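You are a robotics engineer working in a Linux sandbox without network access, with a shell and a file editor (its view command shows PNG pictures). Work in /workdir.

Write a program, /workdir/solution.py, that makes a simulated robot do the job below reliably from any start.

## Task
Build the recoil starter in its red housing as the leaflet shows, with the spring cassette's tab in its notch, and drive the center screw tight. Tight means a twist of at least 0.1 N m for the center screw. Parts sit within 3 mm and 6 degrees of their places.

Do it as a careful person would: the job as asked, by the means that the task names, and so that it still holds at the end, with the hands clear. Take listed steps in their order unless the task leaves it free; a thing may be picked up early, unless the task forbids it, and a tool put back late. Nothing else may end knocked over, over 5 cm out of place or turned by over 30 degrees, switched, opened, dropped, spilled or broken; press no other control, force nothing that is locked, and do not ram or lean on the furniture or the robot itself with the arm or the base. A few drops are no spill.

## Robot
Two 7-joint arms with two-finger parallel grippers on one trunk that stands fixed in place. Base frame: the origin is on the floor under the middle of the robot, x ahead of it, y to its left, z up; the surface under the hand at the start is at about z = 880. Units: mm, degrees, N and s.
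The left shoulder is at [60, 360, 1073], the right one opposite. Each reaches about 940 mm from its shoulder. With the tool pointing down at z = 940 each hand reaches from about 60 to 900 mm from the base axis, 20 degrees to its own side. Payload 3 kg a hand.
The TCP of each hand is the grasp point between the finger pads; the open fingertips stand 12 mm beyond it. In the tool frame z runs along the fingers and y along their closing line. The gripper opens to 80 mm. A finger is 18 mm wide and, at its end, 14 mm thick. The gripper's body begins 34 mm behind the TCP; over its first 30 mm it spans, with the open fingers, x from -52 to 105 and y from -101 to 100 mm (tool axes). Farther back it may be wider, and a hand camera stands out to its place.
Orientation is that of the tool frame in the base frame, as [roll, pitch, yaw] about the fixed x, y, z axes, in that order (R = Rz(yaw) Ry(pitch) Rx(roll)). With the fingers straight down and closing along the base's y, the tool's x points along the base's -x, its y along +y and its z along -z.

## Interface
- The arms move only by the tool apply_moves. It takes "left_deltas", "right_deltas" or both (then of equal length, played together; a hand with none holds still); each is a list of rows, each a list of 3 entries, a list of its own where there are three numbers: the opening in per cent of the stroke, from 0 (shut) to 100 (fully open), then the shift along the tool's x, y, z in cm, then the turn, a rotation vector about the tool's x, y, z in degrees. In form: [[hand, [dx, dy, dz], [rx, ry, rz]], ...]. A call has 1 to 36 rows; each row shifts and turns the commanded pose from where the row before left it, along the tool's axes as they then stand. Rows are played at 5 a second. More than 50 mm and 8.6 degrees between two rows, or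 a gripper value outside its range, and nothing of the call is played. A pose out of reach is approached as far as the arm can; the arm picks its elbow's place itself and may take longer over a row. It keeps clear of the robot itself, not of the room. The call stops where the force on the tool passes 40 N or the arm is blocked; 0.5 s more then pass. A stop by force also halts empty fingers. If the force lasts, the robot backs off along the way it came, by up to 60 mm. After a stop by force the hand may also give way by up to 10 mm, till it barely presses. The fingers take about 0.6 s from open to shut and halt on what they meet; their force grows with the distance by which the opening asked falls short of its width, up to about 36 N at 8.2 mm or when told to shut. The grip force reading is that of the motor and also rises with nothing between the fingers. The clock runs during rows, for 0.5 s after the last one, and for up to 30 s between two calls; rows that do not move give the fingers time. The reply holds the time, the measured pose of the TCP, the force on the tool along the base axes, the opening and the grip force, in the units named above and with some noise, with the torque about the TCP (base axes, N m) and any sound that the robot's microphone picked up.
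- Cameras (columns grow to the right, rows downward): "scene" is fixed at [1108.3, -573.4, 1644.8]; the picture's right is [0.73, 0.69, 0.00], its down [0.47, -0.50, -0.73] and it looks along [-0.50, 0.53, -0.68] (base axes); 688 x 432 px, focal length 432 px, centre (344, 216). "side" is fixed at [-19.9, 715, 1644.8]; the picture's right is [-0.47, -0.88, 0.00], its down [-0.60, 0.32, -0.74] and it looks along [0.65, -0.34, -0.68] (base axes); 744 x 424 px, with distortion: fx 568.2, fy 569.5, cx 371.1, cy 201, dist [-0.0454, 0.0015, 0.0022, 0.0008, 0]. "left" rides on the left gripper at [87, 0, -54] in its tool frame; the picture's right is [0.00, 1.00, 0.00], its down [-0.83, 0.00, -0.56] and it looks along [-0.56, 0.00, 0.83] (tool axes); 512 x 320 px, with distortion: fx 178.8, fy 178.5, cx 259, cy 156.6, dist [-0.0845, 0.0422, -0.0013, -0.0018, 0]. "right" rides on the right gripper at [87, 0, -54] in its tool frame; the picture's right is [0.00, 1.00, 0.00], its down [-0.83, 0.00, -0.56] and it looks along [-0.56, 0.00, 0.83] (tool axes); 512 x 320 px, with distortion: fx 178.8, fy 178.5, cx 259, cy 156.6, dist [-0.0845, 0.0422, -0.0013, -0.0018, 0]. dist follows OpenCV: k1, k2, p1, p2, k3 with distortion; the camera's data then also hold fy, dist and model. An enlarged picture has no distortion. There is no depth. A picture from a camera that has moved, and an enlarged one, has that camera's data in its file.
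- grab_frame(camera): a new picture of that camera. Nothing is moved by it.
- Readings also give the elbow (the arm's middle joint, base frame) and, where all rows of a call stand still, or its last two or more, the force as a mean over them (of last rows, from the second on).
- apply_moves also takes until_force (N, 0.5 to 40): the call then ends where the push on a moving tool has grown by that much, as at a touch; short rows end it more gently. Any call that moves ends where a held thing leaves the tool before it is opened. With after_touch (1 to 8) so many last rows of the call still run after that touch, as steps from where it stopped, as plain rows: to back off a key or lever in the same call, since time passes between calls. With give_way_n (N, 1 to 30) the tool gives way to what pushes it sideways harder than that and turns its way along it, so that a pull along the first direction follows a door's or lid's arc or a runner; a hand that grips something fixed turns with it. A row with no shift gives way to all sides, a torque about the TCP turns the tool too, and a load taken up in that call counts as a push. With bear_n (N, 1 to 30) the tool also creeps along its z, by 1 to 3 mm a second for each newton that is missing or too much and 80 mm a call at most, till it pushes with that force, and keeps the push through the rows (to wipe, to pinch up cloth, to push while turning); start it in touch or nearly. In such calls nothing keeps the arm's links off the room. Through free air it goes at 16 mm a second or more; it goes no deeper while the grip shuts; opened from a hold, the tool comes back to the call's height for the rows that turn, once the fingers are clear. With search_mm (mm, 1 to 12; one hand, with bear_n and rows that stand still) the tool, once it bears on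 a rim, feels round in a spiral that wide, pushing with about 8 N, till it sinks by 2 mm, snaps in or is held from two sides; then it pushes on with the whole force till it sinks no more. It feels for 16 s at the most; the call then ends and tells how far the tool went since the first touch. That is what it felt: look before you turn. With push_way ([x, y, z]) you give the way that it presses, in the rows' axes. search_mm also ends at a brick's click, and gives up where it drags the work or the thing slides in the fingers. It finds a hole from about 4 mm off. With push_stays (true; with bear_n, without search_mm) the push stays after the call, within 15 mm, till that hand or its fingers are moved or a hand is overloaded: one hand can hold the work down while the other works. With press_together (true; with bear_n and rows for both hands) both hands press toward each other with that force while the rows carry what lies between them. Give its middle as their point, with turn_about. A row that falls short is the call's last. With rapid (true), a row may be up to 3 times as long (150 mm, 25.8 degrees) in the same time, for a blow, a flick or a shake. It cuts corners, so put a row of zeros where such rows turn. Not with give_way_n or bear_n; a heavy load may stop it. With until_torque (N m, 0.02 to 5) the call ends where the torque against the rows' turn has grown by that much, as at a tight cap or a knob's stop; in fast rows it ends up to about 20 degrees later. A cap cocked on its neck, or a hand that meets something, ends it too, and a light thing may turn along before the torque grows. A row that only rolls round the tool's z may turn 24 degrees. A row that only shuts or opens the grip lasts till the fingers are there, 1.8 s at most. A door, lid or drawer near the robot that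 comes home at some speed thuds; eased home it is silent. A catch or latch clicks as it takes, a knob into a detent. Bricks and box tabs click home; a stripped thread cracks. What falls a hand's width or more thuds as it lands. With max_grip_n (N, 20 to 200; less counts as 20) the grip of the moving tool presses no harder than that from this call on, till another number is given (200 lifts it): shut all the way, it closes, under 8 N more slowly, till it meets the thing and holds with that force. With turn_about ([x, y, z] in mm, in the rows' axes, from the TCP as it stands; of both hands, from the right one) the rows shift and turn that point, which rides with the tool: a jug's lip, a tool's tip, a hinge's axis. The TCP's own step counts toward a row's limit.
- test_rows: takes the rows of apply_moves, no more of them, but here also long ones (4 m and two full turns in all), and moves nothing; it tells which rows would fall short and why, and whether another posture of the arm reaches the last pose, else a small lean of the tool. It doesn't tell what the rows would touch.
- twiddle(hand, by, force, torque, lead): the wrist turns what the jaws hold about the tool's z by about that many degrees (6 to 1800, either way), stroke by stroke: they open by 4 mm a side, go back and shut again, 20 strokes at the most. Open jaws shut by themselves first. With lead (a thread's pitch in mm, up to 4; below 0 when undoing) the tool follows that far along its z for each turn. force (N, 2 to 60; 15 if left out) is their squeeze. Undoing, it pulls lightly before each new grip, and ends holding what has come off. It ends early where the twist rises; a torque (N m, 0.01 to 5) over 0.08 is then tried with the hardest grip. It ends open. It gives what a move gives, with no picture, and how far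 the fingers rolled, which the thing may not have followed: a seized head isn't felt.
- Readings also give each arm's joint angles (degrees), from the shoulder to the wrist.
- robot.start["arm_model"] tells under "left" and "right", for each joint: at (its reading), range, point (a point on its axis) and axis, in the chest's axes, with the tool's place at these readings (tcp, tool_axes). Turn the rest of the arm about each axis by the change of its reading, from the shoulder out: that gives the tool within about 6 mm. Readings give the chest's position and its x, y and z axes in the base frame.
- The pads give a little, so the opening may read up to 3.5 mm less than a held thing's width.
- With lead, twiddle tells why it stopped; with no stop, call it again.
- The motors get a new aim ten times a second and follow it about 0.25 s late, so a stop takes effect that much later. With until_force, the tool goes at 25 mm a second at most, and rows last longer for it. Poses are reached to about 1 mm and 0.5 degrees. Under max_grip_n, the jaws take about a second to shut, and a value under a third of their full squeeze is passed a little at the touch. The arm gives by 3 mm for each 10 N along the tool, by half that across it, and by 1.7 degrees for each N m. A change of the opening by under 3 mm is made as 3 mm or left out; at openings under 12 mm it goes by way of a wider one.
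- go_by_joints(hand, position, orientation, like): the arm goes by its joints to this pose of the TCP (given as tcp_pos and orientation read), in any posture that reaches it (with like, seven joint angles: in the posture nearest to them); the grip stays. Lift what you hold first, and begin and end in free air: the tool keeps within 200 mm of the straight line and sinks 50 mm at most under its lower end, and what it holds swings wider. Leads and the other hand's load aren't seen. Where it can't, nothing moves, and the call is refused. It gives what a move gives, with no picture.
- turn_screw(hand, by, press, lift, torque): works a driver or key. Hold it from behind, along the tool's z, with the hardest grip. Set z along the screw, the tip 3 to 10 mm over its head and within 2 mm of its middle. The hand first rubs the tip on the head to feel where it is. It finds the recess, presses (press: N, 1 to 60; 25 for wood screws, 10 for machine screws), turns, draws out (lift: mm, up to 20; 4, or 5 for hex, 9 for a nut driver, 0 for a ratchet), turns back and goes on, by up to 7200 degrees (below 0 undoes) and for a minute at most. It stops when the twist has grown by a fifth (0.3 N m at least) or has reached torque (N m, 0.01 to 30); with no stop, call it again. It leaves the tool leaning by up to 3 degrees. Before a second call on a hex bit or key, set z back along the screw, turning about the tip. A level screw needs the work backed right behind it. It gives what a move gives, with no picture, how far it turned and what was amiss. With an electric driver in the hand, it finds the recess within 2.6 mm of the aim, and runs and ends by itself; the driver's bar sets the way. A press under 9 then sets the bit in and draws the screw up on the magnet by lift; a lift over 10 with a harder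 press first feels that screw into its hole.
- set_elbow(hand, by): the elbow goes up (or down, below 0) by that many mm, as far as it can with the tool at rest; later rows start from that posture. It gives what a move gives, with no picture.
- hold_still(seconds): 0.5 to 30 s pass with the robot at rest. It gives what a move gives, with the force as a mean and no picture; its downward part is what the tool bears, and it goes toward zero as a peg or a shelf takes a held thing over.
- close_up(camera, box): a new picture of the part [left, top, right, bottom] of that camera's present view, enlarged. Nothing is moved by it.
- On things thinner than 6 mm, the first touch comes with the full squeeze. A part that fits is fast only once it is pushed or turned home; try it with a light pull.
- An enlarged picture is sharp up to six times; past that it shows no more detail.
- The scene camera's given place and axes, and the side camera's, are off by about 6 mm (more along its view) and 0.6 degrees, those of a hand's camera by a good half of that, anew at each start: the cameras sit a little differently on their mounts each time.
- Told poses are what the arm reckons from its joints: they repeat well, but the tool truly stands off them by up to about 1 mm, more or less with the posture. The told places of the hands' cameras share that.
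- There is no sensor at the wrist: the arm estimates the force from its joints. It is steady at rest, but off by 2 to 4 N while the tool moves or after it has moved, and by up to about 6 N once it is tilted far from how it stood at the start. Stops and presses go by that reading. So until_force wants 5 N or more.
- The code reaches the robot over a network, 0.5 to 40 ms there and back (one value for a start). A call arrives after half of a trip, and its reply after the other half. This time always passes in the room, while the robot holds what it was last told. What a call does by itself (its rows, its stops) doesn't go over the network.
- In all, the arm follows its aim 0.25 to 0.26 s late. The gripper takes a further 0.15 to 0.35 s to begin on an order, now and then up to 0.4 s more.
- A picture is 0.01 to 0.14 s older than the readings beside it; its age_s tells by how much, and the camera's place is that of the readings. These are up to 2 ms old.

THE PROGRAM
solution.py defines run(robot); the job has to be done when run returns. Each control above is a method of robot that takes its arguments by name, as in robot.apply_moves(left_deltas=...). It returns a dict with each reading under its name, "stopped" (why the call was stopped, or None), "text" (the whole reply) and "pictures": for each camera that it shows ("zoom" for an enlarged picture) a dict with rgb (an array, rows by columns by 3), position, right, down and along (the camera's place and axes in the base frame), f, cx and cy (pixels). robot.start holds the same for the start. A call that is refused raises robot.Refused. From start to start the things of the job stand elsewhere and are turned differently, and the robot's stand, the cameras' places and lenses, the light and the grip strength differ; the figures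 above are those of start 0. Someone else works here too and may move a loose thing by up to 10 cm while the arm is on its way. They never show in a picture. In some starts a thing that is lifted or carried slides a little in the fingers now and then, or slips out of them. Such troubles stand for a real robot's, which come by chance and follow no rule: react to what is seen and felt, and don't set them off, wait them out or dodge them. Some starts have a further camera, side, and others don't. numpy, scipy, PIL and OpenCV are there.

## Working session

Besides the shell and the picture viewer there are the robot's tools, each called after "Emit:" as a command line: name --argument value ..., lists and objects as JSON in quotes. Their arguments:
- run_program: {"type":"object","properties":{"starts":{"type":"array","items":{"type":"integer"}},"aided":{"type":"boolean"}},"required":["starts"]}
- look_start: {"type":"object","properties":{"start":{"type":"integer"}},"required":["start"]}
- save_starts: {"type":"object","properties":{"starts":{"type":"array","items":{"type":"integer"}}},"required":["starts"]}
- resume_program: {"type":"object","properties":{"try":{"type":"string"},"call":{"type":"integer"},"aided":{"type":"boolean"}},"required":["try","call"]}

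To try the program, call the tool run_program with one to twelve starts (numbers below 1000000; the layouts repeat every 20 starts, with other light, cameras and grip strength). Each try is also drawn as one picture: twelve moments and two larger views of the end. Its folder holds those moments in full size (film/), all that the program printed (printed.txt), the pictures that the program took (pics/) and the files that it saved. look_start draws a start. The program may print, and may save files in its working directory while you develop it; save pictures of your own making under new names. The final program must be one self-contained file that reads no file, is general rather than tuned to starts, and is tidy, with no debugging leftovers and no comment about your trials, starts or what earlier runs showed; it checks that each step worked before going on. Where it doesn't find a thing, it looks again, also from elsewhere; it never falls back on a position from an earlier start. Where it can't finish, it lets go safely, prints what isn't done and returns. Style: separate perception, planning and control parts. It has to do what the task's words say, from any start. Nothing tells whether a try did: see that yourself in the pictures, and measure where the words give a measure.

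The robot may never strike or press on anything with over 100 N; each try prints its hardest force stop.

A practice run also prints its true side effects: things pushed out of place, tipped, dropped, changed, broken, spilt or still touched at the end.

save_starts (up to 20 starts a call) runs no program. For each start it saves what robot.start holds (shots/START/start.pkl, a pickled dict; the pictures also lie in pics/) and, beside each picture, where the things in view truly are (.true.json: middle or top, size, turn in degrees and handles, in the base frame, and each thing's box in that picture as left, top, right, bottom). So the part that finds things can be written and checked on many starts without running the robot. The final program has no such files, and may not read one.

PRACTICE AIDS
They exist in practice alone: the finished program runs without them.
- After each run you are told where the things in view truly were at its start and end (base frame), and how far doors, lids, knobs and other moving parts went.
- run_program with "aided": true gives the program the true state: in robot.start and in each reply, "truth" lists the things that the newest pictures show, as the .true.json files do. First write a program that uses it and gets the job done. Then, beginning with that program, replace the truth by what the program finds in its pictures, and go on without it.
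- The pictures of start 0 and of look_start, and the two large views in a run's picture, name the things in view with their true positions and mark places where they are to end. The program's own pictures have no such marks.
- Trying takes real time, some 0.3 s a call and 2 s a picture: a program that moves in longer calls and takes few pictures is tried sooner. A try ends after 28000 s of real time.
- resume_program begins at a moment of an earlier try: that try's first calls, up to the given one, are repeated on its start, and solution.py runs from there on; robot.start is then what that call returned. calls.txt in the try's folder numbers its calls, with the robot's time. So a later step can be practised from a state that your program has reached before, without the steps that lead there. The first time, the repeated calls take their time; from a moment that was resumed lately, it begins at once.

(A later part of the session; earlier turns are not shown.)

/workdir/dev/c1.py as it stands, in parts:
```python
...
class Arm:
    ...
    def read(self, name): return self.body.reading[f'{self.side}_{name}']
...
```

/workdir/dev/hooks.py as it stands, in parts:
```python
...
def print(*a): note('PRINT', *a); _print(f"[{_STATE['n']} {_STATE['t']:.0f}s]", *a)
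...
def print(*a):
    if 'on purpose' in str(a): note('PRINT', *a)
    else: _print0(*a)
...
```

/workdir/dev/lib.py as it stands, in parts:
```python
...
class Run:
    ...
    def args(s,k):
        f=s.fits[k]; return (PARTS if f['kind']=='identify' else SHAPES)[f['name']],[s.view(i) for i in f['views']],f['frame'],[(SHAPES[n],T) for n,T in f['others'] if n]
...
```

```bash
cd /workdir; cat -n dev/src/c_vision.py
```

```text
     1	
     2	
     3	# ---------------------------------------------------------------------------
     4	# Perception: pictures in, poses out
     5	# ---------------------------------------------------------------------------
     6	
     7	def camera_pose(picture):
     8	    """A picture's told camera pose: x to the right, y down, z along the view."""
     9	    axes = np.column_stack([picture['right'], picture['down'], picture['along']])
    10	    return pose(picture['position'], Rotation.from_matrix(axes).as_rotvec(degrees=True))
    11	
    12	
    13	class View:
    14	    """An undistorted picture, where it was taken from, and what stood in the way."""
    15	
    16	    def __init__(self, picture, camera, white=None, blinds=()):
    17	        self.rgb = picture['rgb'].astype(np.float32)
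    18	        self.focal, self.centre = picture['f'], np.array([picture['cx'], picture['cy']])
    19	        self.size = np.array(self.rgb.shape[1::-1])
    20	        self.camera, self.white, self.blinds = camera, white, list(blinds)
    21	        self.tone = cv2.GaussianBlur(np.log(self.rgb + 25), (0, 0), 0.8)
    22	        self.maps = {}
    23	
    24	    @property
    25	    def eye(self):
    26	        return origin(self.camera)
    27	
    28	    def pixels(self, points):
    29	        local = (points - self.eye) @ self.camera[:3, :3]
    30	        return self.centre + self.focal * local[..., :2] / np.maximum(local[..., 2:], 1)
    31	
    32	    def rays(self, pixels):
    33	        flat = (np.asarray(pixels, float) - self.centre) / self.focal
    34	        return np.concatenate([flat, 1 + 0 * flat[..., :1]], -1) @ self.camera[:3, :3].T
    35	
    36	    def on_level(self, pixels, height):
    37	        """The points at this height that the pixels show."""
    38	        rays = self.rays(pixels)
    39	        return self.eye + rays * ((height - self.eye[2]) / np.minimum(rays[..., 2], -0.05))[..., None]
    40	
    41	    def scale(self, point):
    42	        """Pixels per mm at a point."""
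    43	        return self.focal / max((point - self.eye) @ axis(self.camera), 20)
    44	
    45	    def within(self, pixels, border=2):
    46	        return np.all((pixels > border) & (pixels < self.size - border), -1)
    47	
    48	    def lookup(self, image, pixels):
    49	        cells = np.clip(pixels, 0, self.size - 1).astype(int)
    50	        return image[cells[..., 1], cells[..., 0]]
    51	
    52	    def unblocked(self, points, others=()):
    53	        """Which points neither the fingers nor these other things hide."""
    54	        free = np.ones(len(points), bool)
    55	        for shape, frame in [*self.blinds, *others]:
    56	            back = inverse(frame)
    57	            free &= ~shape.hides(placed(back, points), point_in(back, self.eye))
    58	        return free
    59	
    60	    def open_map(self):
    61	        """The pixels that the fingers leave free."""
    62	        if 'open' not in self.maps:
    63	            image = np.ones(self.rgb.shape[:2], np.uint8)
    64	            for shape, frame in self.blinds:
    65	                for solid in shape.solids:
    66	                    corners = [[*xy, z] for xy in solid.corners for z in (solid.low, solid.high)]
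    67	                    cv2.fillConvexPoly(image, cv2.convexHull(self.pixels(placed(frame, corners)).astype(np.int32)), 0)
    68	            self.maps['open'] = cv2.erode(image, np.ones((5, 5), np.uint8)) > 0
    69	        return self.maps['open']
    70	
    71	    def edge_map(self, blur):
    72	        """Per pixel, how sure an edge is there, as a vector at twice the angle of its normal."""
    73	        blur = 2 ** round(np.log2(max(blur, 1)))
    74	        if blur not in self.maps:
    75	            tone = cv2.GaussianBlur(self.tone, (0, 0), blur / 2) if blur > 1 else self.tone
    76	            du, dv = (cv2.Sobel(tone, cv2.CV_32F, *order) * (blur + 1) / 8 for order in ((1, 0), (0, 1)))
    77	            double = np.dstack([np.sum(du * du - dv * dv, 2), np.sum(2 * du * dv, 2)])
    78	            strength = np.sqrt(length(double))[..., None]
    79	            sure = unit(double) * strength / (strength + 0.09)
    80	            self.maps[blur] = cv2.GaussianBlur(sure, (0, 0), blur / 3)
    81	        return self.maps[blur]
    82	
    83	    def colour_map(self, colour):
    84	        """Per pixel, whether it may belong to a thing of this colour."""
    85	        if colour not in self.maps:
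    86	            red, green, blue = np.moveaxis(np.log((cv2.GaussianBlur(self.rgb, (0, 0), 1) + 8) / self.white), 2, 0)
    87	            self.maps[colour] = (colour(red - green, green - blue, green) * self.open_map()).astype(np.float32)
    88	        return self.maps[colour]
    89	
    90	    def patch_map(self, colour, radius):
    91	        """Per pixel, by how much more of the colour lies within this many pixels than round about."""
    92	        shrink = min(1.0, 6 / radius)
    93	        image = cv2.resize(self.colour_map(colour), None, fx=shrink, fy=shrink, interpolation=cv2.INTER_AREA)
    94	        inner, outer = (cv2.GaussianBlur(image, (0, 0), radius * shrink * share) for share in (0.6, 1.6))
    95	        return cv2.resize(inner - outer, self.size, interpolation=cv2.INTER_CUBIC)
    96	
    97	    def nearest_edges(self, pixels, normals, reach):
    98	        """Along each normal, the offset to the likeliest edge, and that edge's weight."""
    99	        steps = np.arange(-reach - 1, reach + 1.01, 0.5)
   100	        across = pixels[:, None] + steps[:, None] * normals[:, None] - 0.5
   101	        along = normals[:, None, ::-1] * [1, -1]
   102	        profile = np.mean([cv2.remap(self.tone, (across + k * along).astype(np.float32), None, cv2.INTER_LINEAR,
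   103	                                     borderMode=cv2.BORDER_REPLICATE) for k in (-1.5, 0, 1.5)], 0)
   104	        slope = length(profile[:, 2:] - profile[:, :-2])
   105	        before, here, after = slope[:, :-2], slope[:, 1:-1], slope[:, 2:]
   106	        steps = steps[2:-2]
   107	        merit = np.sqrt(here) * ((here >= after) & (here > before)) * np.exp(-(steps / reach) ** 2)
   108	        best = merit.argmax(1)
   109	        before, here, after = (values[np.arange(len(best)), best] for values in (before, here, after))
   110	        offsets = steps[best] + np.clip((before - after) / np.minimum(before - 2 * here + after, -1e-9), -1, 1) / 4
   111	        return offsets, (merit.max(1) > 0.1) * np.minimum(1, here / 0.06)
   112	
   113	
   114	def likeness(shape, frames, view, blur, colour=None, stride=1):
   115	    """How well the shape, at each of many poses, lies on a view's edges and colours: 0 to 1."""
   116	    eyes = np.einsum('nij,ni->nj', frames[:, :3, :3], view.eye - origin(frames))
   117	    points, tangents, facing = shape.contours(eyes, stride)
   118	    pixels = view.pixels(placed(frames, points))
   119	    du, dv = np.moveaxis(unit(view.pixels(placed(frames, points + 0.1 * tangents)) - pixels), -1, 0)
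   120	    edge = view.lookup(view.edge_map(blur * view.scale(origin(frames).mean(0))), pixels)
   121	    agreement = np.maximum(edge[..., 0] * (dv * dv - du * du) - edge[..., 1] * 2 * du * dv, -0.1)
   122	    shown = view.within(pixels) & view.lookup(view.open_map(), pixels)
   123	    score = np.sum(facing * np.where(shown, agreement, 0.15), 1) / np.maximum(facing.sum(1), 1)
   124	    if colour:
   125	        pixels = view.pixels(placed(frames, shape.core))
   126	        shown = view.within(pixels) & view.lookup(view.open_map(), pixels)
   127	        score *= 0.2 + 0.8 * np.where(shown, view.lookup(view.colour_map(colour), pixels), 0.6).mean(1)
   128	    return score
   129	
   130	
   131	def climb(shape, frames, views, spread, colour=None, rounds=6, crowd=400):
   132	    """Random search from these poses for the likest one.
   133	
   134	    The spread gives the first steps: shifts along and turns about the base axes.
   135	    Returns the pose and its likeness.
   136	    """
   137	    random = np.random.default_rng(1)
   138	    spread = np.array(spread, float)
   139	    for step in np.geomspace(1, min(0.15, 0.5 / spread[0]), rounds):
   140	        parents = frames[random.integers(len(frames), size=crowd)]
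   141	        change = random.normal(size=(crowd, 6)) * spread * step
   142	        middles = point_in(parents, shape.middle)
   143	        frames = np.vstack([frames, pose(middles + change[:, :3], change[:, 3:]) @ shifted(parents, -middles)])
   144	        blur = max(spread[0] * step * 0.8, 0.35)
   145	        scores = np.mean([likeness(shape, frames, view, blur, colour, 2) for view in views], 0)
   146	        frames = frames[np.argsort(-scores)[:crowd // 20]]
   147	    return frames[0], scores.max()
   148	
   149	
   150	@dataclass(order=True)
   151	class Fit:
   152	    """A fitted pose, and the share of the expected contours that were found on it."""
   153	    pose: np.ndarray = field(compare=False)
   154	    support: float
   155	
   156	
   157	def visible_contours(shape, frame, view, others):
   158	    eye = point_in(inverse(frame), view.eye)
   159	    points, tangents, facing = (piece[0] for piece in shape.contours(eye[None]))
   160	    points, tangents = points[facing], tangents[facing] @ frame[:3, :3].T
   161	    world = placed(frame, points)
   162	    keep = view.within(view.pixels(world), 4) & ~shape.hides(points, eye) & view.unblocked(world, others)
   163	    return points[keep], unit(view.pixels(world + 0.1 * tangents) - view.pixels(world))[keep, ::-1] * [1, -1]
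   164	
   165	
   166	def fit(sights, frame, slack, others, reaches, pivot):
   167	    """Draws a pose onto the edges in some views.
   168	
   169	    The sights are pairs of shape and view.  The slack is how far the pose may
   170	    be from the given one, along and about the shape's own axes at the pivot.
   171	    """
   172	    anchor = inverse(frame @ pose(pivot))
   173	    slack = np.maximum(slack, 1e-3)
   174	    misses, weights = np.zeros(0), np.zeros(0)
   175	    for reach in reaches:
   176	        targets = []
   177	        for shape, view in sights:
   178	            points, normals = visible_contours(shape, frame, view, others)
   179	            if len(points):
   180	                pixels = view.pixels(placed(frame, points))
   181	                span = max(2, round(reach * view.scale(point_in(frame, shape.middle))))
   182	                offsets, weight = view.nearest_edges(pixels, normals, span)
   183	                targets.append((view, points, normals, np.sum(pixels * normals, 1) + offsets, weight, span))
   184	        for _ in range(4 if targets else 0):
   185	            slopes, misses, weights, robust = [], [], [], []
   186	            for view, points, normals, target, weight, span in targets:
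   187	                world = placed(frame, points)
   188	                pixels = view.pixels(world)
   189	                pull = np.column_stack([normals * view.focal, -np.sum(normals * (pixels - view.centre), 1)])
   190	                pull = pull @ view.camera[:3, :3].T @ frame[:3, :3] / ((world - view.eye) @ axis(view.camera))[:, None]
   191	                slopes.append(np.hstack([pull, np.radians(np.cross(points - pivot, pull))]))
   192	                misses.append(target - np.sum(pixels * normals, 1))
   193	                weights.append(weight)
   194	                robust.append(weight / (1 + (misses[-1] / max(0.6, span / 4)) ** 2))
   195	            slopes, misses, weights, robust = map(np.concatenate, (slopes, misses, weights, robust))
   196	            away = anchor @ frame @ pose(pivot)
   197	            away = np.r_[origin(away), turn_of(away)]
   198	            trust = robust / 2
   199	            step = np.linalg.solve(slopes.T * trust @ slopes + np.diag(slack ** -2.0),
   200	                                   slopes.T @ (trust * misses) - away / slack ** 2)
   201	            frame = frame @ pose(step[:3] + pivot, step[3:]) @ pose(-np.asarray(pivot))
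   202	    return Fit(frame, np.sum(weights * (np.abs(misses) < 1.2)) / max(len(misses), 25))
   203	
   204	
   205	def calibrate(pictures, openings, told_mount):
   206	    """A hand camera's true pose on the tool and its white, from pictures of the fingers."""
   207	    sights = [(finger_shape(opening), View(picture, told_mount)) for picture, opening in zip(pictures, openings)]
   208	    frames = pose(lattice(*[np.arange(-12, 13)] * 3)) @ FINGER_AXES
   209	    frame = frames[np.argmax(sum(likeness(shape, frames, view, 1, stride=2) for shape, view in sights))]
   210	    found = fit(sights, frame, [5, 5, 5, 0.35, 0.35, 0.35], [], (1, 0.6, 0.4, 0.3, 0.3),
   211	                point_in(inverse(frame), origin(told_mount)))
   212	    view, backs = sights[-1][1], lattice(np.array([-1, 1]) * (openings[-1] / 2 + 11.8), range(-3, 8), (8.7,))
   213	    white = np.median(view.lookup(view.rgb, view.pixels(placed(found.pose, backs))), 0) + 8
   214	    return FINGER_AXES @ inverse(found.pose) @ told_mount, white, found.support
   215	
   216	
   217	def patches(part, view, level):
   218	    """The pixels about which the part's colour gathers at the part's size, strongest first."""
   219	    colour, _, radius = part.mark
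   220	    size = radius * view.scale(view.on_level(view.size / 2, level))
   221	    mass = view.patch_map(colour, size)
   222	    rows, columns = np.nonzero((mass > 0.05) & (mass >= cv2.dilate(mass, np.ones((int(size * 0.8) * 2 + 1,) * 2))))
   223	    order = np.argsort(-mass[rows, columns])
   224	    return np.column_stack([columns, rows])[order] + 0.5
   225	
   226	
   227	def postures(part, tidy):
   228	    """The ways the part may lie: the shape that shows, many poses with its mark at the origin, and how loose the tilt is.
   229	
   230	    A tidy part is level on its first rest.  Else it is on any of them, or leans from there, or has tumbled any way.
   231	    """
   232	    random, centred, ways = np.random.default_rng(2), pose(-np.asarray(part.mark[1])), []
   233	    for rest in part.rests:
   234	        frame = pose(turn=swing(unit(rest), UP)) @ centred
   235	        alike = part.period == 0 and abs(rest[2]) == 1
   236	        ways.append((part.at_rest(frame), frame[None] if alike else spun(np.arange(0, 360, 5)) @ frame, 0))
   237	        leans = pose(turn=random.normal(size=(300, 3)) * [18, 18, 0])
   238	        ways.append((part.at_rest(frame), leans @ spun(random.uniform(0, 360, 300)) @ frame, 8))
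   239	    tumbles = pose(turn=Rotation.from_quat(random.normal(size=(1500, 4))).as_rotvec(degrees=True))
   240	    return ways[:1] if tidy else [*ways, (part.shape, tumbles @ centred, 12)]
   241	
   242	
   243	def unlikeliness(part, frame, tilt):
   244	    """A thing is taken to lean, and even more to be upside down, only on clear evidence."""
   245	    only_flat = all(abs(rest[2]) == 1 for rest in part.rests)
   246	    return (0.1 if part.shape.radius < 20 else 0.05) * (tilt > 0) + 0.25 * (tilt_of(frame) > (90 if only_flat else 135))
   247	
   248	
   249	def clashes(part, frame, others):
   250	    """Whether the part in this pose would be inside one of the other things."""
   251	    return np.mean(gaps(placed(frame, part.at_rest(frame).core), others) < 0) > 0.3
   252	
   253	
   254	def oddness(part, frame, things):
   255	    """Grows where the part in this pose would lie inside the things, or where they would not bear it."""
   256	    if not things:
   257	        return 0.0
   258	    hull = placed(frame, part.shape.hull)
   259	    bearing = hull[gaps(hull, things) < 5] - placed(frame, part.shape.core).mean(0)
   260	    overhang = -np.max(bearing @ heading(np.arange(0, 360, 30)).T, 0, initial=-30).min()
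   261	    without_holes = [thing for thing in things if thing[0] in (BOARD, TABLE)]
   262	    overlap = -min(gaps(placed(frame, part.at_rest(frame).hull), things).min(), gaps(hull, without_holes).min())
   263	    return np.clip((overlap - 2) / 30, 0, 0.25) + np.clip((overhang - 5) / 100, 0, 0.1)
   264	
   265	
   266	def guess(part, tidy, view, table, others, ground):
   267	    """Poses at which a wide view may show the part, each with its likeness, best first."""
   268	    guesses = []
   269	    stray = max(2.0, part.mark[2] / 5)
   270	    twins = [point_in(frame, part.mark[1]) for shape, frame in others if shape is part.shape]
   271	    for pixel in patches(part, view, table + 10)[:30 if tidy else 12]:
   272	        on_twin = any(length(view.pixels(twin) - pixel) < 0.7 * part.mark[2] * view.scale(twin) for twin in twins)
   273	        if on_twin or tidy and not view.unblocked(view.on_level(pixel[None], table + 10), others):
   274	            continue
   275	        ray = view.on_level(pixel, np.linspace(table + 80, table, 41))
   276	        beneath = ray[np.argmin(np.r_[view.unblocked(ray, others + ground)[:-1], False]), 2]
   277	        lifts = np.arange(-10 * bool(part.standing), np.clip(table + 65 - beneath, 1, part.shape.radius), 10) if others else [0]
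   278	        found = []
   279	        for shape, frames, tilt in postures(part, tidy):
   280	            heights = beneath - placed(frames, part.shape.hull[::4])[..., 2].min(1)
   281	            frames = np.vstack([shifted(frames, view.on_level(pixel, heights + lift)) for lift in lifts])
   282	            frame, score = climb(shape, frames, [view], [stray, stray, 5, tilt, tilt, 10], part.colour)
   283	            found.append((frame, score - unlikeliness(part, frame, tilt) - 0.15 * clashes(part, frame, others)))
   284	        guesses.append(max(found, key=lambda pair: pair[1]))
   285	    return sorted(guesses, key=lambda pair: -pair[1])
   286	
   287	
   288	def refine(shape, views, frame, others, slack):
   289	    """Fits a shape that is near this pose; the slack is for shift, height, tilt and spin."""
   290	    shift, height, tilt, spin = slack
   291	    return fit([(shape, view) for view in views], frame, [shift, shift, height, tilt, tilt, spin], others,
   292	               (1.5, 1.0, 0.6, 0.4), shape.middle)
   293	
   294	
   295	def track(shape, views, frame, others, slack):
   296	    """Follows a shape that is expected at this pose but may have moved by a few times the slack.
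   297	
   298	    A farther pose, and then a spun one, must each be clearly better to be believed.
   299	    """
   300	    shift, height, tilt, spin = slack
   301	    far, _ = climb(shape, frame[None], views, np.array([shift, shift, height, tilt, tilt, spin]) * 1.5)
   302	    straight = moved_to(turned(frame, swing(axis(frame), axis(far)), origin(frame)), origin(far))
   303	    best = refine(shape, views, frame, others, slack)
   304	    for start in (straight, far) if spin else (straight,):
   305	        found = refine(shape, views, start, others, slack)
   306	        best = found if found.support > best.support + 0.04 else best
   307	    return best
   308	
   309	
   310	def align(views, shape, frame, others, slack=1.5):
   311	    """Moves the cameras of views from one place, so that they show the shape at just this pose; tells whether it showed."""
   312	    found = track(shape, views, frame, others, (slack, slack, 0.3, 0.5))
   313	    for view in views if found.support > 0.4 else ():
   314	        view.camera = frame @ inverse(found.pose) @ view.camera
   315	    return found.support > 0.4
   316	
   317	
   318	def respun(part, views, found, others):
   319	    """Checks a fit's spin, which only small features may show, against all others."""
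   320	    if not part.period:
   321	        return found
   322	    shape, pivot = part.at_rest(found.pose), np.asarray(part.mark[1], float)
   323	    frames = found.pose @ pose(pivot) @ spun(np.arange(9, part.period - 8, 1.5)) @ pose(-pivot)
   324	    start = frames[np.argmax(sum(likeness(shape, frames, view, 0.8) for view in views))]
   325	    start, _ = climb(shape, start[None], views, [1.5, 1.5, 1.5, 0, 0, 3], rounds=4, crowd=200)
   326	    other = refine(shape, views, start, others, (2, 2, 0.5, 4))
   327	    gain = np.mean([np.diff(likeness(shape, np.stack([found.pose, other.pose]), view, 0.8)) for view in views])
   328	    return other if other.support + gain > found.support + 0.03 else found
   329	
   330	
   331	def unspun(part, frame):
   332	    """Of a round part's equivalent poses, the one with its x uppermost, or ahead when it is upright."""
   333	    if part.period:
   334	        return frame
   335	    return frame @ spun(azimuth((UP if 20 < tilt_of(frame) < 160 else X) @ frame[:3, :3]))
   336	
   337	
   338	def awry(part, frame):
   339	    """By how many degrees the part is off all ways in which it rests on a level top."""
   340	    return min(angle_between(UP @ unspun(part, frame)[:3, :3], rest) for rest in part.rests)
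   341	
   342	
   343	def triangulated(part, views, mark):
   344	    """The point near the mark at which the part's colour gathers in all views."""
   345	    colour, _, radius = part.mark
   346	    points = mark + lattice(*[np.arange(-20, 21, 2.5)] * 3)
   347	    masses = [view.lookup(view.patch_map(colour, radius * view.scale(mark)), view.pixels(points)) for view in views]
   348	    return points[np.argmax(np.sum(masses, 0))]
   349	
   350	
   351	def likeliest(part, tidy, views, frame, others, ground):
   352	    """The best fit of a part, in any posture, near this pose; and its merit."""
   353	    mark = point_in(frame, part.mark[1])
   354	    marks = [*(mark + unit(mark - views[0].eye) * np.linspace(-20, 20, 7)[:, None]), triangulated(part, views, mark)]
   355	    stray = max(2.5, part.mark[2] / 8)
   356	    results = []
   357	    for shape, frames, tilt in postures(part, tidy) + [(part.shape, shifted(frame, -mark)[None], 12)] * (not tidy):
   358	        frames = np.vstack([shifted(frames, point) for point in marks])
   359	        start, score = climb(shape, frames, views, [stray, stray, stray, tilt, tilt, 10], part.colour, 7, 600)
   360	        spin = 5 * (part.period > 0 or tilt_of(start) > 10)
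   361	        found = refine(part.at_rest(start), views, start, others, (3, 3, tilt + 0.2, spin))
   362	        drawback = unlikeliness(part, start, tilt) + 2 * oddness(part, found.pose, others + ground)
   363	        results.append((found, found.support + score - drawback))
   364	    return max(results, key=lambda result: result[1])
   365	
   366	
   367	def identify(part, tidy, views, frame, others, ground):
   368	    """The pose of a part that lies about there, from enlarged views.
   369	
   370	    Half of its support is the likeness, and a part in an odd pose gets less.  The
   371	    arm's own error differs a little from view to view, so each view is judged by itself.
   372	    """
   373	    results = [likeliest(part, tidy, views, frame, others, ground)]
   374	    while len(results) < 3 and results[-1][0].support < 0.7:
   375	        results.append(likeliest(part, tidy, views, results[-1][0].pose, others, ground))
   376	    frame = respun(part, views, max(results, key=lambda result: result[1])[0], others).pose
   377	    shape, marks = part.at_rest(frame), []
   378	    for view in views:
   379	        found = track(shape, [view], frame, others, (1, 1, 0.5, 0.5))
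   380	        marks += [found.support, *likeness(shape, found.pose[None], view, 0.35, part.colour)]
   381	    return Fit(unspun(part, frame), np.mean(marks) - min(awry(part, frame), 20) / 250 - oddness(part, frame, others + ground))
   382	
   383	
   384	def slid_housing(view, frame):
   385	    """About where a wide view shows the housing that may have slid from this pose."""
   386	    return climb(RIM, pose(lattice(*[np.arange(-120, 121, 6)] * 2, (0,))) @ frame, [view], (5, 5, 0, 0, 0, 6), red)[0]
   387	
   388	
   389	def oriented_housing(views, frame):
   390	    """Of the housing's three like-looking poses, the one with its black pull handle in place."""
   391	    frames = frame @ spun([0, 120, 240])
   392	    dark = sum(view.lookup(view.colour_map(black), view.pixels(placed(frames, PULL_HANDLE))).mean(1) for view in views)
   393	    return frames[np.argmax(dark)]
```

```bash
cd /workdir; for f in dev/src/*.py; do awk -v f=$(basename $f | cut -c1) 'length($0)>120{print f":"NR":"$0}' $f; done; cat > /tmp/unused.py <<'EOF'
import ast,glob,re,collections
s=''.join(open(f).read() for f in sorted(glob.glob('/workdir/dev/src/[a-z]_*.py')))
t=ast.parse(s); names=collections.Counter()
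for n in ast.walk(t):
    if isinstance(n,ast.Name) and isinstance(n.ctx,ast.Load): names[n.id]+=1
    if isinstance(n,ast.Attribute) and isinstance(n.ctx,ast.Load): names[n.attr]+=1
defs=set()
for n in ast.walk(t):
    if isinstance(n,(ast.FunctionDef,ast.ClassDef)): defs.add(n.name)
    if isinstance(n,ast.Name) and isinstance(n.ctx,ast.Store): defs.add(n.id)
    if isinstance(n,ast.Attribute) and isinstance(n.ctx,ast.Store): defs.add(n.attr)
    if isinstance(n,ast.alias): defs.add(n.asname or n.name)
print('unused:',[d for d in defs if not names[d] and not d.startswith('__')])
for f in ast.walk(t):
    if isinstance(f,ast.FunctionDef):
        used={n.id for n in ast.walk(f) if isinstance(n,ast.Name) and isinstance(n.ctx,ast.Load)}
        st={n.id for n in ast.walk(f) if isinstance(n,ast.Name) and isinstance(n.ctx,ast.Store)}|{a.arg for a in f.args.args}
        u=[x for x in st-used if x not in('_','self')]
        if u: print(f.name,u)
EOF
python /tmp/unused.py
```

```text
b:21:        for corners in ([(0, -5.3), (0, 9.8), (14.2, 9.8), (14.2, -5.3)], [(8.2, -5.3), (15, -5.3), (36, -34), (20, -34)]):
b:106:    edges = [circle(10.94, 9.67, 32), circle(9.13, 9.67, 28, (-1, 1)), circle(11.44, 0.3, 32, (1, -1)), circle(8.59, 0.3, 24, (-1, -1))]
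b:143:    edges = [circle(1, 0.6, 6, (1, -1)), circle(2.6, 14.75, 8, (1, 0)), circle(12.1, 125.6, 20, (1, 0)), circle(15.9, 191.3, 24, (1, 0))]
b:148:# The board that the housing is pegged to, the rack and the screwdriver's rails on it, and the table, in the housing's frame.
b:274:             [Jaw((0, 0, 16), None, 10.8), Jaw((0, 0, 4), None, 6)], 8, screw_shape(False), mark=(cool_grey, (0, 0, 15), 6))
c:228:    """The ways the part may lie: the shape that shows, many poses with its mark at the origin, and how loose the tilt is.
c:277:        lifts = np.arange(-10 * bool(part.standing), np.clip(table + 65 - beneath, 1, part.shape.radius), 10) if others else [0]
c:311:    """Moves the cameras of views from one place, so that they show the shape at just this pose; tells whether it showed."""
c:381:    return Fit(unspun(part, frame), np.mean(marks) - min(awry(part, frame), 20) / 250 - oddness(part, frame, others + ground))
d:36:    mirages: list = field(default_factory=list)  # places where it seemed to be, but did not show to the hand that came for it
d:109:        return [] if self.housing.pose is None else [(shape, levelled(self.housing.pose)) for shape in (BOARD, RACKS, TABLE)]
d:130:        return item.home is not None and (item.pose is None or length((item.middle - origin(self.housing.pose))[:2]) < WALL.radius)
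d:143:        return any(length(point_in(other, shape.middle) - middle) < 8 for shape, other in self.besides(item) if shape is item.part.shape)
d:235:        count = int(max(difference(start, end)[0] / 60, abs(twists[1] - twists[0]) / 24, angle_between(axis(start), axis(end)) / 12)) + 1
d:277:        self.fingers, self.palm = (clearance(tools.reshape(-1, 4, 4), points, [(part.shape, np.eye(4))]).reshape(tools.shape[:2])
d:286:                                     (fingers, finger_points(self.width), 0), (fingers, finger_points(self.width + spare), 12)):
d:288:            room[can] = np.minimum(room[can], clearance(shifted(tools[can], height * way_out(tools[can])), points, things, floor))
d:290:        cramped = (np.maximum(3 - fingers, 0) / 1.4) ** 2 + ((10 - palm) / 4) ** 2 + (np.maximum(overhang - 60, 0) / 50) ** 2
d:423:        spots = np.array([*centre[:2], self.bench.level]) + lattice((0, -150, -300), (0, -190, 190, -380, 380, -570, 570), (0,))
d:430:        tools = [reach.viewpoint(point, self.bench.level + height, aside, turn) for turn in (0, 40, -40, 80, -80, 120, -120, 160, -160)]
d:433:            hidden = WALL.hides(placed(inverse(housing), point + 4 * heading(np.arange(0, 360, 90))), point_in(local, CAMERA_PLACE))
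d:434:            if hidden.sum() < 2 and (tool is tools[0] or reach.can_twist(tool) and placed(local, PALM_POINTS)[:, 0].max() < 130):
d:439:        return self.bench.besides(item) + [(shape, levelled(self.bench.housing.pose)) for shape in (BOARD, RACKS, KEEP_OUT)]
d:464:        choices = [choice for grasps in firm_grasps(item.part) for choice in self.choices(item, grasps, goal, 5, steepest, rise)]
d:480:                options.append(Transfer(taking.side, grasps.tools[best], grasps.width, goal @ spun(leaving.spins[best]), costs[best]))
d:541:                option = self.transfer([taking], self.choices(item, taking.grasps, goal, 5, 48, 50, taking.costs < limit), goal)
d:553:                tool = pointing_down([*item.middle[:2], body[:, 2].min() + FINGERTIP + height] + aside * heading(bearing + 90), yaw)
d:557:                yield pointing_down(crest + ahead * way - 4 * UP, yaw, lean) @ pose(-FINGERTIP * UP), 1.5, 15 + ahead + lean / 2
d:578:                    options.append(Transfer(side, inverse(item.pose) @ tool, 0, shifts[costs.argmin()] @ item.pose, costs.min(), press=press))
e:95:        return [float(min(100, 100 * self.gap / FULL_OPENING)), [float(v) / 10 for v in shift], [float(v) for v in turn]]
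e:186:        self.body.call('go_by_joints', hand=self.side, position=origin(tool).tolist(), orientation=orientation.tolist(), like=posture)
e:209:        centre = [self.lens['cx'], self.lens['cy']] + self.lens['f'] * flat * (1 + k1 * flat @ flat + k2 * (flat @ flat) ** 2)
e:211:        half = size / 2 * np.clip(2 * radius * self.lens['f'] * np.hypot(1, flat[1]) / max(local[2], 20) / size[1], 1 / 6, 1)
e:338:        guesses = [pair for view in views for pair in guess(item.part, tidy, view, bench.table, bench.besides(item), bench.ground)
e:377:        self.search(item, self.planner.lookouts(origin(self.bench.housing.pose) if item.whereabouts is None else item.whereabouts))
e:394:        found = track(base.part.shape, views, levelled(base.pose), others, (1.5, 1.5, 0.3, 1.5 * bool(base.part.period)))
e:440:                 arm.view(item.base.middle * [1, 1, 0] + origin(item.goal(frame)) * UP, min(item.base.part.shape.radius + 5, 85))]
e:533:        elif seen.support < FAINT or difference(seen.pose @ plan.grasp, frame @ plan.grasp)[0] > 6 + part.shape.radius / 25:
e:558:        frame = self.close_on(arm, item, item.pose, plan, away, self.bench.besides(item), (1.2, 0.7, 0.5, 2 * (item.part.period > 0)))
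e:604:        homeward = item.home is not None and not item.at_home() and (item.part.standing is None or tilt_of(item.pose) < 10)
unused: ['_']
red ['yellowness', 'lightness']
green ['lightness']
yellow ['lightness']
grey ['lightness']
steel ['lightness']
inset ['xy']
```

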